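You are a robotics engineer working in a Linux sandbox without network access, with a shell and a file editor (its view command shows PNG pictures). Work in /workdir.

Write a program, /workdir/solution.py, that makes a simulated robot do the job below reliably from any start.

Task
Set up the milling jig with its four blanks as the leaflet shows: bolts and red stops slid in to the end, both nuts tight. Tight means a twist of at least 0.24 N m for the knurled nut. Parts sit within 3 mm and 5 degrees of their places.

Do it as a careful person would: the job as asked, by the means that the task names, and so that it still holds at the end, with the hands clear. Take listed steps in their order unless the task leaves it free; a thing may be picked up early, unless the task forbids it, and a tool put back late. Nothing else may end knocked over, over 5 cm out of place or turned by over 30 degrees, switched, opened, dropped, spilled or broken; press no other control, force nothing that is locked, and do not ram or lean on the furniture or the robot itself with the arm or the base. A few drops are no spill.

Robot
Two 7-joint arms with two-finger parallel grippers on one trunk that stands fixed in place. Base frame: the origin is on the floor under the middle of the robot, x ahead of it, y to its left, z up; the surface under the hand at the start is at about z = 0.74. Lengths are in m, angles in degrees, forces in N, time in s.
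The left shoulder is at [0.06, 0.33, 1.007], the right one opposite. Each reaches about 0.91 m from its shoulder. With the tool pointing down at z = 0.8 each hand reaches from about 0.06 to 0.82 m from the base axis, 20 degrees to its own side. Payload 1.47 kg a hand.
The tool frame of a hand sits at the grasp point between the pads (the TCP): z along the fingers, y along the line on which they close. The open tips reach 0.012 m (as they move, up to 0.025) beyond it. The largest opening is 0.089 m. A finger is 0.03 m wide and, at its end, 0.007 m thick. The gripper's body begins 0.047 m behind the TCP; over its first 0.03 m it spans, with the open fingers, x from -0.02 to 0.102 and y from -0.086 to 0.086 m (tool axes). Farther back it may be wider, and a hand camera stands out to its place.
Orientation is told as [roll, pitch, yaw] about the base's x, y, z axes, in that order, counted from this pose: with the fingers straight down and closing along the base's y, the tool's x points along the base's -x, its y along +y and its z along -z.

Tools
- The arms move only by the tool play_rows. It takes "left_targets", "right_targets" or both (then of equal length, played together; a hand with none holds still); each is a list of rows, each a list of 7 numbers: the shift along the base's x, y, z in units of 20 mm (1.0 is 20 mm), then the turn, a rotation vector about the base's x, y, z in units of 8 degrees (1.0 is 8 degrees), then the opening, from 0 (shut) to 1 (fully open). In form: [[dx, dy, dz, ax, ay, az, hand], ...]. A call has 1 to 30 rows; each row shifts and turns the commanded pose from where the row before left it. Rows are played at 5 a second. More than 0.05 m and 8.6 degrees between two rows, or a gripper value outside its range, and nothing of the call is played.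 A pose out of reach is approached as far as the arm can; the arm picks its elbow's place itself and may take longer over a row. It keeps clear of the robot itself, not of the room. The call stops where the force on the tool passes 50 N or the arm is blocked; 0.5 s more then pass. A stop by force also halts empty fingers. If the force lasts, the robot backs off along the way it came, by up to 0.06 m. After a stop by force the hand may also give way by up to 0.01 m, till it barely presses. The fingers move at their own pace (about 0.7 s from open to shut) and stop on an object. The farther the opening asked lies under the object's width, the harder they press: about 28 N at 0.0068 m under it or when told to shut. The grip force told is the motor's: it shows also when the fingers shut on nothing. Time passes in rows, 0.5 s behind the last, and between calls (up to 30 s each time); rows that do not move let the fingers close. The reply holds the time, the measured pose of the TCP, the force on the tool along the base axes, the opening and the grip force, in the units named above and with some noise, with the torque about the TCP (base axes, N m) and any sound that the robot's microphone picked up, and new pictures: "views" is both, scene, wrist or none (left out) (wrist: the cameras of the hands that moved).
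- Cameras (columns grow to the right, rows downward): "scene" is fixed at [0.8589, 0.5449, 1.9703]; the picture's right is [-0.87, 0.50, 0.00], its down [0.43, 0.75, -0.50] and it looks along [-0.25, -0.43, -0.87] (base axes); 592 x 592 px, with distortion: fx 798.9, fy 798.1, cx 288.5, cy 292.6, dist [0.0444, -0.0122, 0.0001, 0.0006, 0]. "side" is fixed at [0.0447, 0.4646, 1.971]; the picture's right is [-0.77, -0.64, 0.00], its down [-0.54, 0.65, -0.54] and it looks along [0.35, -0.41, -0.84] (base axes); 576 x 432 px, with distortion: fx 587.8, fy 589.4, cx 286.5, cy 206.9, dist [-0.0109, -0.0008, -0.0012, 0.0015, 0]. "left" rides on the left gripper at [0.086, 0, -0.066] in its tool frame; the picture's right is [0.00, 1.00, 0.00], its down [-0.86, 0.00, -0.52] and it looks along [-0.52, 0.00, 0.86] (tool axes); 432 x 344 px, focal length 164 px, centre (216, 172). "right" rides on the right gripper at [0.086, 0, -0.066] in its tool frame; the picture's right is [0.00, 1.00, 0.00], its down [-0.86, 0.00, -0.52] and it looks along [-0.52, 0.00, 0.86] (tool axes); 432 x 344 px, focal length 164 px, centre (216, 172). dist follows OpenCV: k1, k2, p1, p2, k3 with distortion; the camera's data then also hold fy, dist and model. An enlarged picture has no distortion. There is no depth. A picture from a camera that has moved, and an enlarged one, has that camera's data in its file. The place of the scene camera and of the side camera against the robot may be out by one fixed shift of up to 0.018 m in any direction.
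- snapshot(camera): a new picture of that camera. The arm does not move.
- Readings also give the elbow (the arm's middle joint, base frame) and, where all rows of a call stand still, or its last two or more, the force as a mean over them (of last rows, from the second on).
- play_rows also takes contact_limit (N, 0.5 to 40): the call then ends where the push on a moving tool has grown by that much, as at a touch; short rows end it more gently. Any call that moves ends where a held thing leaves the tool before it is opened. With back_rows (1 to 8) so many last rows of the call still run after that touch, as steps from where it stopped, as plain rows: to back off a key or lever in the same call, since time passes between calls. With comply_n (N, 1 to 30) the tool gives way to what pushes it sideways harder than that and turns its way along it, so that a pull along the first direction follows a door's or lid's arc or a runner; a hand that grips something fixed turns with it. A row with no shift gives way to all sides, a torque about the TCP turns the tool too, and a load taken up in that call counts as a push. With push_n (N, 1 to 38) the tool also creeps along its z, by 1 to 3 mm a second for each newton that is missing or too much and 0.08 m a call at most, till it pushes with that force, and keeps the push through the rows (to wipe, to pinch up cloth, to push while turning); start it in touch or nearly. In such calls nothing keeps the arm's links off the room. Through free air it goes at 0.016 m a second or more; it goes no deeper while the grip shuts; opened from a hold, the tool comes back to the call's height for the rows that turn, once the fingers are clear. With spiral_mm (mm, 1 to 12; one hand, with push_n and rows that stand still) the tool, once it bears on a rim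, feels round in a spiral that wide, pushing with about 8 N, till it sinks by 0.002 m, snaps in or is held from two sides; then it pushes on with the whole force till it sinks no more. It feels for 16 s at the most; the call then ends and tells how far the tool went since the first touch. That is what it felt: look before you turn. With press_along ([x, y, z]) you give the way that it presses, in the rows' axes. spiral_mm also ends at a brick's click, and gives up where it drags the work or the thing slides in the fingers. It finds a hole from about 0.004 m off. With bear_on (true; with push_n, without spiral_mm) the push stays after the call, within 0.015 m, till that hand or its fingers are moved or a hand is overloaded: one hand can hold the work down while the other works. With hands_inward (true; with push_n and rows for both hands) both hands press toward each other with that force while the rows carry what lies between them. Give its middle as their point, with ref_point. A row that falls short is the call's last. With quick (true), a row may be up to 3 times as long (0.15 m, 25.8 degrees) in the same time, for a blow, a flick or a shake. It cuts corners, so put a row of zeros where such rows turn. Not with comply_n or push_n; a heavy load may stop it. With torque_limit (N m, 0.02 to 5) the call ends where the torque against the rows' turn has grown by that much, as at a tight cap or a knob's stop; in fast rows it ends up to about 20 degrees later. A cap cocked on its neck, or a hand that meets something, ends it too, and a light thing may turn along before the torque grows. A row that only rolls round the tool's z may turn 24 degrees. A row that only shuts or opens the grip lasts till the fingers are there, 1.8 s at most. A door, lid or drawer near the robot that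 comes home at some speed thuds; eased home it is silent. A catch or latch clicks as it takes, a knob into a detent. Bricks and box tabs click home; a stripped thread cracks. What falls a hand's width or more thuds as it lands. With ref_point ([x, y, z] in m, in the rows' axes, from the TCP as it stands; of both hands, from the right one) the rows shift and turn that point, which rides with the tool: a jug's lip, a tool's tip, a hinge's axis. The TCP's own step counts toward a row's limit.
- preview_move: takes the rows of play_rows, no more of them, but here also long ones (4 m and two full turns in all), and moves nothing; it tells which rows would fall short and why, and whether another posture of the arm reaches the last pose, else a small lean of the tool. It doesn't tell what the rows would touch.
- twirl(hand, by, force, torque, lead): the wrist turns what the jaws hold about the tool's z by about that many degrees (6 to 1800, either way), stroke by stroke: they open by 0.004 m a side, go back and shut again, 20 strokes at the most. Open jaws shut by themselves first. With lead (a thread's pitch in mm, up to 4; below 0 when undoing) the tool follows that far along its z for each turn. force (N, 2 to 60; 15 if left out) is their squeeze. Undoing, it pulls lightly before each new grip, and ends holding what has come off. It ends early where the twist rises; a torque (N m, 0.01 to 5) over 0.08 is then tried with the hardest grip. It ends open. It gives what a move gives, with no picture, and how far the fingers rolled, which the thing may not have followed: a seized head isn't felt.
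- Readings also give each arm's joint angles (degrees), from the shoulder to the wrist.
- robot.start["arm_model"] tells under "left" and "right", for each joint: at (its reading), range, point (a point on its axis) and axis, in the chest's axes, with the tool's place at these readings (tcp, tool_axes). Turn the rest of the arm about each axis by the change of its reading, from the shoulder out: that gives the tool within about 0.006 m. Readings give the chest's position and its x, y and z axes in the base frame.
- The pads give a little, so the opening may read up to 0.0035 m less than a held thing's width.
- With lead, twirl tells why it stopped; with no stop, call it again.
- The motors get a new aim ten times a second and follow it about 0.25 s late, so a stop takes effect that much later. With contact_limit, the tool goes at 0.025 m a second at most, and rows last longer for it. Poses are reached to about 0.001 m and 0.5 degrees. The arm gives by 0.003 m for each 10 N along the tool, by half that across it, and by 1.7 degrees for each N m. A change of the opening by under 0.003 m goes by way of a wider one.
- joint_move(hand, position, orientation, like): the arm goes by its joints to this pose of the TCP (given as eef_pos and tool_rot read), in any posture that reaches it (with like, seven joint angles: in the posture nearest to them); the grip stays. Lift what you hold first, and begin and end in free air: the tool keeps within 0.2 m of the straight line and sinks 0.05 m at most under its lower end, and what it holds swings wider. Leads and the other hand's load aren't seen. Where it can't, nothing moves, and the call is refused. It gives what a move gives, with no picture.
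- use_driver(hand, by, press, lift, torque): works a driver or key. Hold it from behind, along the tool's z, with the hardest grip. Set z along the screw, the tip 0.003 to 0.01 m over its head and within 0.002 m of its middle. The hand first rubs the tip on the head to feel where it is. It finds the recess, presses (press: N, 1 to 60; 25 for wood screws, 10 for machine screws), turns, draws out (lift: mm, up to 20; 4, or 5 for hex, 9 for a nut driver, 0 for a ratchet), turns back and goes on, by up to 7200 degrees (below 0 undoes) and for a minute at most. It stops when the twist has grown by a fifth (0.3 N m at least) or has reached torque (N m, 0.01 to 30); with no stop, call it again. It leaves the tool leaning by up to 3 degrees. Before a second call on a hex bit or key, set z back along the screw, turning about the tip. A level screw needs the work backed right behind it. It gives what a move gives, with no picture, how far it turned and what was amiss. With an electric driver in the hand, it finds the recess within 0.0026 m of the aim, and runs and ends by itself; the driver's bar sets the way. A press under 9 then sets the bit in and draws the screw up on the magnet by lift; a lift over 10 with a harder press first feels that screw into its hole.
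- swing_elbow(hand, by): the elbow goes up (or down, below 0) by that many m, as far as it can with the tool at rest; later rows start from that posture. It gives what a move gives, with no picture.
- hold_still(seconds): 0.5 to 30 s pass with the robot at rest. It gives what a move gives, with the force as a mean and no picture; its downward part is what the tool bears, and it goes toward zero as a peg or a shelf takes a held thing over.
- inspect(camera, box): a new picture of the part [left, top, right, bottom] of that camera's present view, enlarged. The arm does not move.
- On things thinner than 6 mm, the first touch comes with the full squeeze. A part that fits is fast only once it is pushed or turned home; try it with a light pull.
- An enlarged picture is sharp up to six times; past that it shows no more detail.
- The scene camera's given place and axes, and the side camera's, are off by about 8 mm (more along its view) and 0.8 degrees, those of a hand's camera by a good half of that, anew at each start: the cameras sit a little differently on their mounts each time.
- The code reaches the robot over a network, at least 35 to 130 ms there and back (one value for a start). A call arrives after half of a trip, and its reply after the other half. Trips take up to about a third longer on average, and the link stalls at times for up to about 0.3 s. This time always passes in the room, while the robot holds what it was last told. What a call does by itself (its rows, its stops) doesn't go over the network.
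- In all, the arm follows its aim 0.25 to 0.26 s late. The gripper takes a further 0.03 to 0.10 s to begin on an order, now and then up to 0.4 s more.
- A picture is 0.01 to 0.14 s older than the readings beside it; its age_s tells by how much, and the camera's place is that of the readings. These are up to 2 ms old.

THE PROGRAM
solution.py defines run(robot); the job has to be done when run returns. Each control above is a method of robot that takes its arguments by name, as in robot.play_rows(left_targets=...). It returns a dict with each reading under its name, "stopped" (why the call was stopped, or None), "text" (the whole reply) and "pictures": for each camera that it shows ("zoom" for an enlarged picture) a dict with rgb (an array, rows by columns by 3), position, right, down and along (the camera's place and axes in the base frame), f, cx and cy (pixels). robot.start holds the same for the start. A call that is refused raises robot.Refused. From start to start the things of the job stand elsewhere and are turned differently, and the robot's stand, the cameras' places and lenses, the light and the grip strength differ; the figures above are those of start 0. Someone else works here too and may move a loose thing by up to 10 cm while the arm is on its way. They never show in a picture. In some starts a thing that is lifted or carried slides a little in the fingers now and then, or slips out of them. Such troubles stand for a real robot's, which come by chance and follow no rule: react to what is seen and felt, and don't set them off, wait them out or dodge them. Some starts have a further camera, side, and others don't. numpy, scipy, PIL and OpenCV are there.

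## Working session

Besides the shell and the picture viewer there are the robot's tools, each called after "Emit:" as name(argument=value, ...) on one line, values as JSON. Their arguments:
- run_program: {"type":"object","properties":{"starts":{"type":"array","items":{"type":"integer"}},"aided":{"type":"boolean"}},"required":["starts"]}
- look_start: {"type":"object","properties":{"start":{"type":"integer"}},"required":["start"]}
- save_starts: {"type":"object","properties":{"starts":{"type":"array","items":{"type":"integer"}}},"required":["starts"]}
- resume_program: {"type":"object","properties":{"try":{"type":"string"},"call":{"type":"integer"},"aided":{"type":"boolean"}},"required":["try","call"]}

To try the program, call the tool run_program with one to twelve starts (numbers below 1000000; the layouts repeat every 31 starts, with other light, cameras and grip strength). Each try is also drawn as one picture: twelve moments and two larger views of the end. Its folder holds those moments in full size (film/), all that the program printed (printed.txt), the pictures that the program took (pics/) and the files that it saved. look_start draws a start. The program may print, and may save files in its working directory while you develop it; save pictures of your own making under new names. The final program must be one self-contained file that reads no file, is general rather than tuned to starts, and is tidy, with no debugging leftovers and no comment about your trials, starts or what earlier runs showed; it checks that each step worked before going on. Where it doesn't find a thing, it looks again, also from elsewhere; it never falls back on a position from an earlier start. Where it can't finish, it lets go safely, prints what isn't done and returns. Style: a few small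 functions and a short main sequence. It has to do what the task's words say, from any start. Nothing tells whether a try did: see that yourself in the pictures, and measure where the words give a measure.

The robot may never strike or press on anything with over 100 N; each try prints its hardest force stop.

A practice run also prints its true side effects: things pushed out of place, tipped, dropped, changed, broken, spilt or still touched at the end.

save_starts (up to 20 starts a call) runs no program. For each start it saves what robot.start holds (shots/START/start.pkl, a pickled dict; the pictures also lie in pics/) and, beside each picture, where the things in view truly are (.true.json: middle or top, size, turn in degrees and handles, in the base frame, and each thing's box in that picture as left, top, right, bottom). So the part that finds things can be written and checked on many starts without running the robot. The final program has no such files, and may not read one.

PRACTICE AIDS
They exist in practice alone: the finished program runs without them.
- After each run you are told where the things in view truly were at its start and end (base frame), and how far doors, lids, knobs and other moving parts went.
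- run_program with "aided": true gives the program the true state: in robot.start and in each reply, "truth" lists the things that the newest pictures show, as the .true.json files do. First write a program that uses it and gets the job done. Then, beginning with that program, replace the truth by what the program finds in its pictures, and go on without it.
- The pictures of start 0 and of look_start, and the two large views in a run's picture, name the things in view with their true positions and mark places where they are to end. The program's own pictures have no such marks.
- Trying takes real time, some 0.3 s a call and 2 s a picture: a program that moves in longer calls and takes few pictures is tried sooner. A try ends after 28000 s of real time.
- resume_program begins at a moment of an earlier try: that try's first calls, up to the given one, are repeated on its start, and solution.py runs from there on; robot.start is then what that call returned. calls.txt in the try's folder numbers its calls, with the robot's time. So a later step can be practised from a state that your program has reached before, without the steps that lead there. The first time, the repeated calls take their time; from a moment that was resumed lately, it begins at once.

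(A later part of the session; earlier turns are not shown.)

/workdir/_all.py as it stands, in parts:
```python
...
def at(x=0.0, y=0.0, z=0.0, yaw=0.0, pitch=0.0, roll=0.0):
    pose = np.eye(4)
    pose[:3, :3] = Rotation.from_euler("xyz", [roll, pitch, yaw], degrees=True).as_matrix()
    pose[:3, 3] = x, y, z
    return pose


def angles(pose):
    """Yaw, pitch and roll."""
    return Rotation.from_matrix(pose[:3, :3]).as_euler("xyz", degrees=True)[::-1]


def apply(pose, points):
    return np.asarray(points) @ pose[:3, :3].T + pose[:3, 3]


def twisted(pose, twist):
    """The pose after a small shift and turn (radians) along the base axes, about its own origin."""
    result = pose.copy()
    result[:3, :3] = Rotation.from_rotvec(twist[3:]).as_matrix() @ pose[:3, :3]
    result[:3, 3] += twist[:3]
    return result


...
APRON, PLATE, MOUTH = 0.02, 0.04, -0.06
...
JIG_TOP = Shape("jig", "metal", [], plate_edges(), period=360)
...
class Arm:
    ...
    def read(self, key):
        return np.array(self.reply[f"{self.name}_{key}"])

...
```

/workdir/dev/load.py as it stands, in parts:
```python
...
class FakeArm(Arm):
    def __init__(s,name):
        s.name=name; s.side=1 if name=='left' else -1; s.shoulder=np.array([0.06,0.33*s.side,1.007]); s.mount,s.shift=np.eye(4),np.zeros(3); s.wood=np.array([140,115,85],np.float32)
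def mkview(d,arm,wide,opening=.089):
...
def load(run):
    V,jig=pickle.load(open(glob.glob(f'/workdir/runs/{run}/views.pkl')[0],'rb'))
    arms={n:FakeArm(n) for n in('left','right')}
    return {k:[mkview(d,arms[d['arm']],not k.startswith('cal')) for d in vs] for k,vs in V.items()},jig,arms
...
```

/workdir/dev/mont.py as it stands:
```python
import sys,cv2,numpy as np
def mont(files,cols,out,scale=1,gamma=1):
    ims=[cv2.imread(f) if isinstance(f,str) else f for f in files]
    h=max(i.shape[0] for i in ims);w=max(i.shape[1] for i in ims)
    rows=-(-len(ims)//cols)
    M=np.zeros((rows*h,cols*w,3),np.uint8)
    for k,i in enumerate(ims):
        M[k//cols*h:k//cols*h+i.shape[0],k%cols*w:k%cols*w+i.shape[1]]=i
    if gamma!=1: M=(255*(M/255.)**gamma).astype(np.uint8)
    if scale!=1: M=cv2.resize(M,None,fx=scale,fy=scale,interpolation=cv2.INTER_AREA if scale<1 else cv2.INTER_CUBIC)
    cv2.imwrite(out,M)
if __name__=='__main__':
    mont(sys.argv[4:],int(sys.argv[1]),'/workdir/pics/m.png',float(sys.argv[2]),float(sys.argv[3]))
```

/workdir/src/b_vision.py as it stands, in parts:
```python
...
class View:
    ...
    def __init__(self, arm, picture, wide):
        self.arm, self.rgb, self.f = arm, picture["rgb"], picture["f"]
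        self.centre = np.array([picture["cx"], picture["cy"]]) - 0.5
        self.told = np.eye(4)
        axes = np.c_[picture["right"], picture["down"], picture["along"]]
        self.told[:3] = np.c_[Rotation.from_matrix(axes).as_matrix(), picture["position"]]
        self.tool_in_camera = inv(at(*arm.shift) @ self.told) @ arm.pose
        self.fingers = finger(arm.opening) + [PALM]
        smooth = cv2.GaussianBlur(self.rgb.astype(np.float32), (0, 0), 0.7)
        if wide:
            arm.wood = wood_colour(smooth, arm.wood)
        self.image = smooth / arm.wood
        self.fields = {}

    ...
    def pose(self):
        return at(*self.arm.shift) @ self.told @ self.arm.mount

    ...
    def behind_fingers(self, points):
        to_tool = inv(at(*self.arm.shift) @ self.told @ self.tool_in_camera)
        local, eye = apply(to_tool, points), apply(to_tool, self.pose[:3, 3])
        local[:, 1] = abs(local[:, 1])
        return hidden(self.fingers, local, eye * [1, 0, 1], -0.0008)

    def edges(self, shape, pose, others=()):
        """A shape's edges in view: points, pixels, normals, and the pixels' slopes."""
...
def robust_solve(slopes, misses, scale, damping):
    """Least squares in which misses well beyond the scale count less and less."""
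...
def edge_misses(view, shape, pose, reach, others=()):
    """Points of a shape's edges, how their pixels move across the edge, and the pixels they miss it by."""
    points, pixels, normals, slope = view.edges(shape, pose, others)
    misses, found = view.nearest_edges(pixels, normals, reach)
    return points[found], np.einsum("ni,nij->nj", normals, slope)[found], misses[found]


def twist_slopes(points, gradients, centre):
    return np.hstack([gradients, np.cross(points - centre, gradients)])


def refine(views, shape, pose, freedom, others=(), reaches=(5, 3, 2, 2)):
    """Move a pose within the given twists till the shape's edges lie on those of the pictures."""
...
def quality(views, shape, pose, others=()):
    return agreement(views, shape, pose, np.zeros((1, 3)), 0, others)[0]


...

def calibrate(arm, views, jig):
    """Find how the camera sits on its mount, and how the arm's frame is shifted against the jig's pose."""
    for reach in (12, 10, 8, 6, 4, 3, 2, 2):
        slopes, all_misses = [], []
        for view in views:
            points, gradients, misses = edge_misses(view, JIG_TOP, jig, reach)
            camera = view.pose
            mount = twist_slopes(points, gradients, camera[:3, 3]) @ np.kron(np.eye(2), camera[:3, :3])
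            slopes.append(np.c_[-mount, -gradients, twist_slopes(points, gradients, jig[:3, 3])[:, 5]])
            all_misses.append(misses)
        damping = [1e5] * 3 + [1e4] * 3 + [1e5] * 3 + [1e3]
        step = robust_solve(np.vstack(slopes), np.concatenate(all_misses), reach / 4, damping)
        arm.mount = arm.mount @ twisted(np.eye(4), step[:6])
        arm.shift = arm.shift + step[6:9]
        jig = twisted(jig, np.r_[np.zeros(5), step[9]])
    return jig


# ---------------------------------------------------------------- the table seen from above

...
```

View /workdir/pics/m.png

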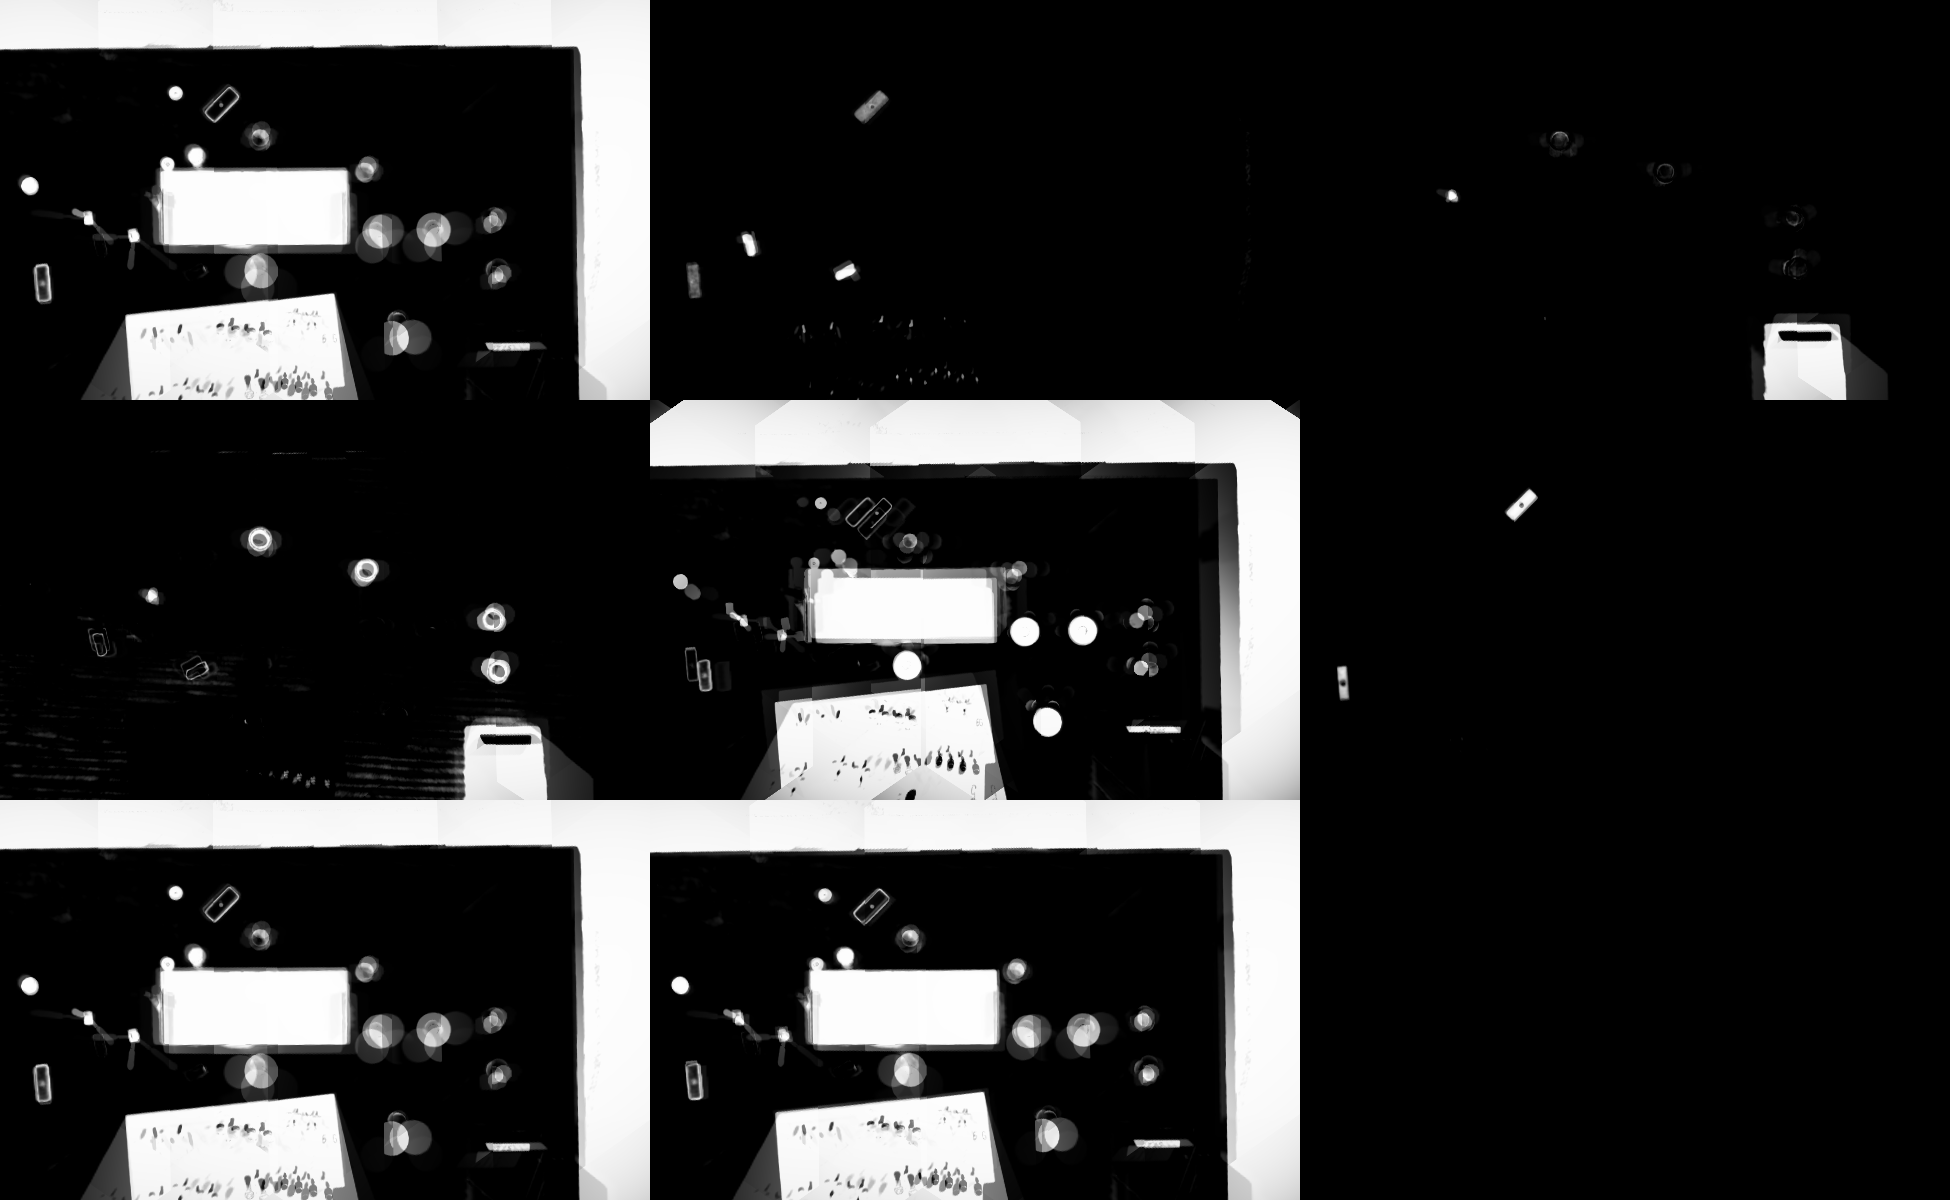

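```bash
cd /workdir; cat > dev/t7.py <<'EOF'
from load import *
for run in sys.argv[1:]:
    V,jig,arms=load(run)
    for n in('left','right'):
        j=calibrate(arms[n],V['cal'+n],jig)
        print(run,n)
        for v in V['cal'+n]+V[n]:
            if len(v.edges(JIG_TOP,j)[0])<300: continue
            p=refine([v],JIG_TOP,j,np.eye(6)[[0,1,2,5]])
            c=[-.01,arms[n].side*.08,PLATE]
            print('   ',(apply(p,c)-apply(j,c))*1000,(angles(p)-angles(j))[0].round(2),v.f.__round__(),quality([v],JIG_TOP,p).round(2))
EOF
python dev/t7.py 007_start3 007_start0
```

```text
007_start3 left
    [ 0.0353 -0.1583 -0.222 ] 0.01 384 0.91
    [-0.0362  0.1206 -0.2979] -0.03 384 0.89
    [-0.0575 -0.1265  0.3027] 0.01 382 0.91
    [-0.2447 -0.2383  0.2962] 0.05 459 0.92
    [ 2.3637 -0.8627  1.5106] 0.07 164 0.9
    [ 7.1362 -0.8032 -2.8059] -0.16 164 0.73
    [ 4.6438 -0.9426 -2.4416] -0.07 164 0.81
    [ 1.6082  1.3091 -0.8331] -0.05 164 0.86
007_start3 right
    [-0.0289 -0.0619  0.0241] 0.01 382 0.93
    [ 0.0203  0.1215 -0.0757] 0.02 382 0.92
    [ 0.0269 -0.33   -0.1501] -0.06 380 0.9
    [-0.1224  0.0934  0.1119] 0.02 457 0.88
    [1.3251 0.1697 1.1218] -0.05 164 0.88
    [-0.7265 -0.4836  0.7951] -0.03 164 0.88
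    [-3.0175 -0.0885  1.2385] -0.07 164 0.83
    [-1.1943 -0.2571  1.971 ] -0.05 164 0.88
    [1.7599 1.6437 1.6669] 0.13 164 0.92
007_start0 left
    [ 0.0073 -0.0522 -0.0826] -0.03 383 0.91
    [-0.0772  0.0722 -0.0989] 0.01 382 0.91
    [-0.013  -0.1163 -0.0645] -0.01 382 0.91
    [-0.1142  0.0124  0.1736] 0.04 456 0.92
    [-0.109   0.1393  0.3957] 0.02 164 0.9
    [-1.9886 -0.6013 -0.2768] -0.07 164 0.76
    [-0.9986 -0.6226 -0.5908] -0.13 164 0.82
    [-0.5364 -0.3405  0.3484] 0.0 164 0.89
007_start0 right
    [-0.0982  0.0109 -0.0779] 0.03 380 0.93
    [0.0956 0.1087 0.1163] -0.06 382 0.92
    [ 0.1012 -0.0759  0.1448] -0.04 383 0.91
    [-0.0174 -0.0487 -0.04  ] 0.07 461 0.9
    [ 0.3706 -0.7776  0.5432] -0.01 164 0.91
    [-2.0149 -1.0915  1.1057] 0.14 164 0.9
    [-4.7569 -3.1426  2.092 ] 0.04 164 0.83
    [-2.7452 -0.1387  0.6158] -0.02 164 0.87
    [0.1605 1.8049 0.7093] 0.16 164 0.91
```

```bash
cd /workdir; python - <<'EOF'
p='src/b_vision.py'; s=open(p).read()
s=s.replace("inv(at(*arm.shift) @ self.told) @ arm.pose","inv(arm.frame @ self.told) @ arm.pose")
s=s.replace("return at(*self.arm.shift) @ self.told @ self.arm.mount","return self.arm.frame @ self.told @ self.arm.mount")
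s=s.replace("inv(at(*self.arm.shift) @ self.told @ self.tool_in_camera)","inv(self.arm.frame @ self.told @ self.tool_in_camera)")
old=s[s.index("def calibrate"):s.index("# ---------------------------------------------------------------- the table seen")]
new='''def calibrate(arm, views, jig):
    """Find how the camera sits on its mount, and how the arm's own frame lies to the jig."""
    for reach in (12, 10, 8, 6, 4, 3, 2, 2):
        slopes, all_misses = [], []
        for view in views:
            points, gradients, misses = edge_misses(view, JIG_TOP, jig, reach)
            camera = view.pose
            mount = twist_slopes(points, gradients, camera[:3, 3]) @ np.kron(np.eye(2), camera[:3, :3])
            slopes.append(-np.c_[mount, twist_slopes(points, gradients, jig[:3, 3])])
            all_misses.append(misses)
        step = robust_solve(np.vstack(slopes), np.concatenate(all_misses), reach / 4, ([1e5] * 3 + [1e4] * 3) * 2)
        arm.mount = arm.mount @ twisted(np.eye(4), step[:6])
        arm.frame = twisted(jig, step[6:]) @ inv(jig) @ arm.frame


'''
s=s.replace(old,new); open(p,'w').write(s)
p='dev/load.py'; s=open(p).read()
s=s.replace("s.mount,s.shift=np.eye(4),np.zeros(3)","s.mount,s.frame=np.eye(4),np.eye(4)"); open(p,'w').write(s)
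p='dev/t7.py'; s=open(p).read()
s=s.replace("j=calibrate(arms[n],V['cal'+n],jig)","calibrate(arms[n],V['cal'+n],jig); j=jig; a=arms[n]")
s=s.replace("print(run,n)","print(run,n,'mount',a.mount[:3,3]*1000,angles(a.mount),'frame',(a.frame@jig-jig)[:3,3]*1000,angles(a.frame))")
open(p,'w').write(s)
EOF
python dev/t7.py 007_start3 007_start0
```

```text
007_start3 left mount [-6.1129  0.8243  4.235 ] [-0.5488  0.582   0.009 ] frame [-2.1776  6.2255  0.089 ] [-0.7035  0.0891 -0.0573]
    [ 0.0379 -0.0996 -0.1449] 0.01 384 0.91
    [-0.0484  0.1128 -0.2824] -0.04 384 0.89
    [-0.0773 -0.1226  0.2698] -0.0 382 0.92
    [-0.1767 -0.2378  0.2404] 0.06 459 0.92
    [ 2.004  -0.7736  1.5204] 0.07 164 0.9
    [ 5.6845  0.0858 -2.0353] -0.15 164 0.73
    [ 3.7517 -0.5134 -1.7389] -0.05 164 0.81
    [ 1.3493  1.157  -0.4507] -0.01 164 0.86
007_start3 right mount [-3.7411 -0.9186 -4.9207] [-0.3711  0.0282 -0.3139] frame [ 1.0381  4.0762 -0.7632] [-0.5666  0.0483  0.0008]
    [-0.0283 -0.0718  0.034 ] 0.01 382 0.93
    [ 0.0249  0.1215 -0.0571] 0.02 382 0.92
    [ 0.0239 -0.3154 -0.145 ] -0.06 380 0.9
    [-0.0928  0.0838  0.0846] 0.02 457 0.89
    [1.2599 0.1491 1.1553] -0.05 164 0.88
    [-0.6942 -0.4899  0.7747] -0.04 164 0.88
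    [-2.9166 -0.2235  1.4344] -0.08 164 0.83
    [-1.1809 -0.2835  2.0321] -0.06 164 0.88
    [1.6844 1.6168 1.6341] 0.12 164 0.92
007_start0 left mount [-3.5475  2.0978  0.2086] [ 0.1145 -0.0034  0.1223] frame [-2.6328  1.5758 -0.8853] [0.0135 0.0362 0.0385]
    [ 0.0033 -0.0695 -0.1059] -0.02 383 0.91
    [-0.0728  0.0672 -0.084 ] 0.0 382 0.91
    [ 0.0045 -0.1583  0.0094] -0.01 382 0.92
    [-0.1086  0.0304  0.1607] 0.03 456 0.92
    [0.0057 0.056  0.4235] 0.02 164 0.9
    [-0.9354 -0.9688 -0.5982] -0.08 164 0.76
    [-0.4534 -0.6522 -0.8499] -0.14 164 0.82
    [-0.5219 -0.1158  0.2188] -0.01 164 0.89
007_start0 right mount [-0.3442  1.5834  3.8349] [-0.8765  0.5794 -0.1992] frame [-3.3793  2.2956  0.0152] [-1.0622 -0.0868  0.1536]
    [-0.0472 -0.1145  0.07  ] 0.03 380 0.93
    [0.0835 0.0911 0.0794] -0.05 382 0.92
    [ 0.0657 -0.1494  0.0186] -0.04 383 0.9
    [-0.079   0.0335  0.0507] 0.04 461 0.9
    [ 0.6679 -1.1714  0.5733] -0.0 164 0.91
    [-3.4256 -1.4057  0.9661] 0.13 164 0.89
    [-7.7589 -4.6066  3.8983] -0.01 164 0.83
    [-3.9253  0.1592  1.8816] -0.07 164 0.87
    [0.8202 2.7812 1.2943] 0.1 164 0.91
```

```bash
cd /workdir; sed -i "s/calibrate(arms\[n\],V\['cal'+n\],jig); j=jig/calibrate(arms[n],V['cal'+n]+V[n],jig); j=jig/" dev/t7.py; python dev/t7.py 007_start3 007_start0
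```

```text
007_start3 left mount [-5.0612  0.4031  4.3198] [-0.042   0.2858 -0.0929] frame [-1.386   6.3067  0.1346] [-0.1143  0.0716 -0.1112]
    [ 0.0395 -0.0641 -0.1878] -0.0 384 0.91
    [-0.0941  0.1274 -0.3597] -0.0 384 0.89
    [-0.1514 -0.064   0.1851] 0.01 382 0.92
    [-0.222  -0.331   0.3665] 0.0 459 0.92
    [ 0.5608 -0.0453  1.1809] 0.08 164 0.9
    [-0.3481  1.3956  0.1277] -0.13 164 0.73
    [ 0.0532 -0.2514  0.0175] -0.02 164 0.81
    [0.1218 0.0726 0.3706] 0.04 164 0.86
007_start3 right mount [-2.8121 -0.7062 -5.0763] [ 0.1204 -0.2258 -0.2614] frame [ 0.2938  4.143  -1.0111] [-0.0119  0.107  -0.1173]
    [-0.0246 -0.0222  0.0212] -0.01 382 0.93
    [0.0688 0.154  0.0181] 0.03 382 0.92
    [ 0.0979 -0.2122 -0.0001] -0.06 380 0.9
    [-0.0649  0.0172  0.0112] 0.01 457 0.89
    [-0.1029  0.7404  1.0584] -0.06 164 0.88
    [0.1554 0.0659 0.9005] -0.05 164 0.88
    [-0.1488 -0.077  -0.0672] -0.05 164 0.83
    [-0.6813 -1.473   1.3924] -0.02 164 0.88
    [-0.0511  0.3257  1.2934] 0.16 164 0.92
007_start0 left mount [-4.0118  2.1246  0.016 ] [0.0535 0.1219 0.1155] frame [-2.7381  1.5279 -0.9708] [-0.0796  0.0453  0.0328]
    [ 0.0186 -0.0262  0.0047] -0.01 383 0.91
    [-0.0485  0.0254 -0.0249] -0.02 382 0.91
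    [ 0.0543 -0.2524  0.1222] 0.01 382 0.91
    [-0.2231  0.0339  0.2798] 0.04 456 0.92
    [-0.0371 -0.0984  0.5737] 0.04 164 0.9
    [ 0.103  -0.4195 -0.1255] -0.05 164 0.76
    [ 0.15   -0.2681 -0.4482] -0.12 164 0.82
    [-0.3652  0.1611  0.5259] 0.02 164 0.89
007_start0 right mount [1.5608 1.961  3.3345] [ 0.0369  0.0306 -0.1506] frame [-4.7592  2.4712 -0.6036] [-0.0401  0.0796 -0.0273]
    [-0.0116 -0.0467  0.1967] -0.04 380 0.93
    [0.1263 0.1944 0.2368] -0.02 382 0.92
    [0.2827 0.111  0.4017] -0.09 383 0.9
    [-0.0676 -0.0884 -0.0194] -0.04 461 0.9
    [-0.2341 -0.0584  0.8136] -0.07 164 0.91
    [-0.037  -0.3814  1.4777] 0.09 164 0.89
    [-0.4661 -3.7052  1.7098] -0.0 164 0.83
    [-0.9502 -1.3777  0.53  ] -0.06 164 0.87
    [-0.6212  0.3391  0.9151] 0.12 164 0.91
```

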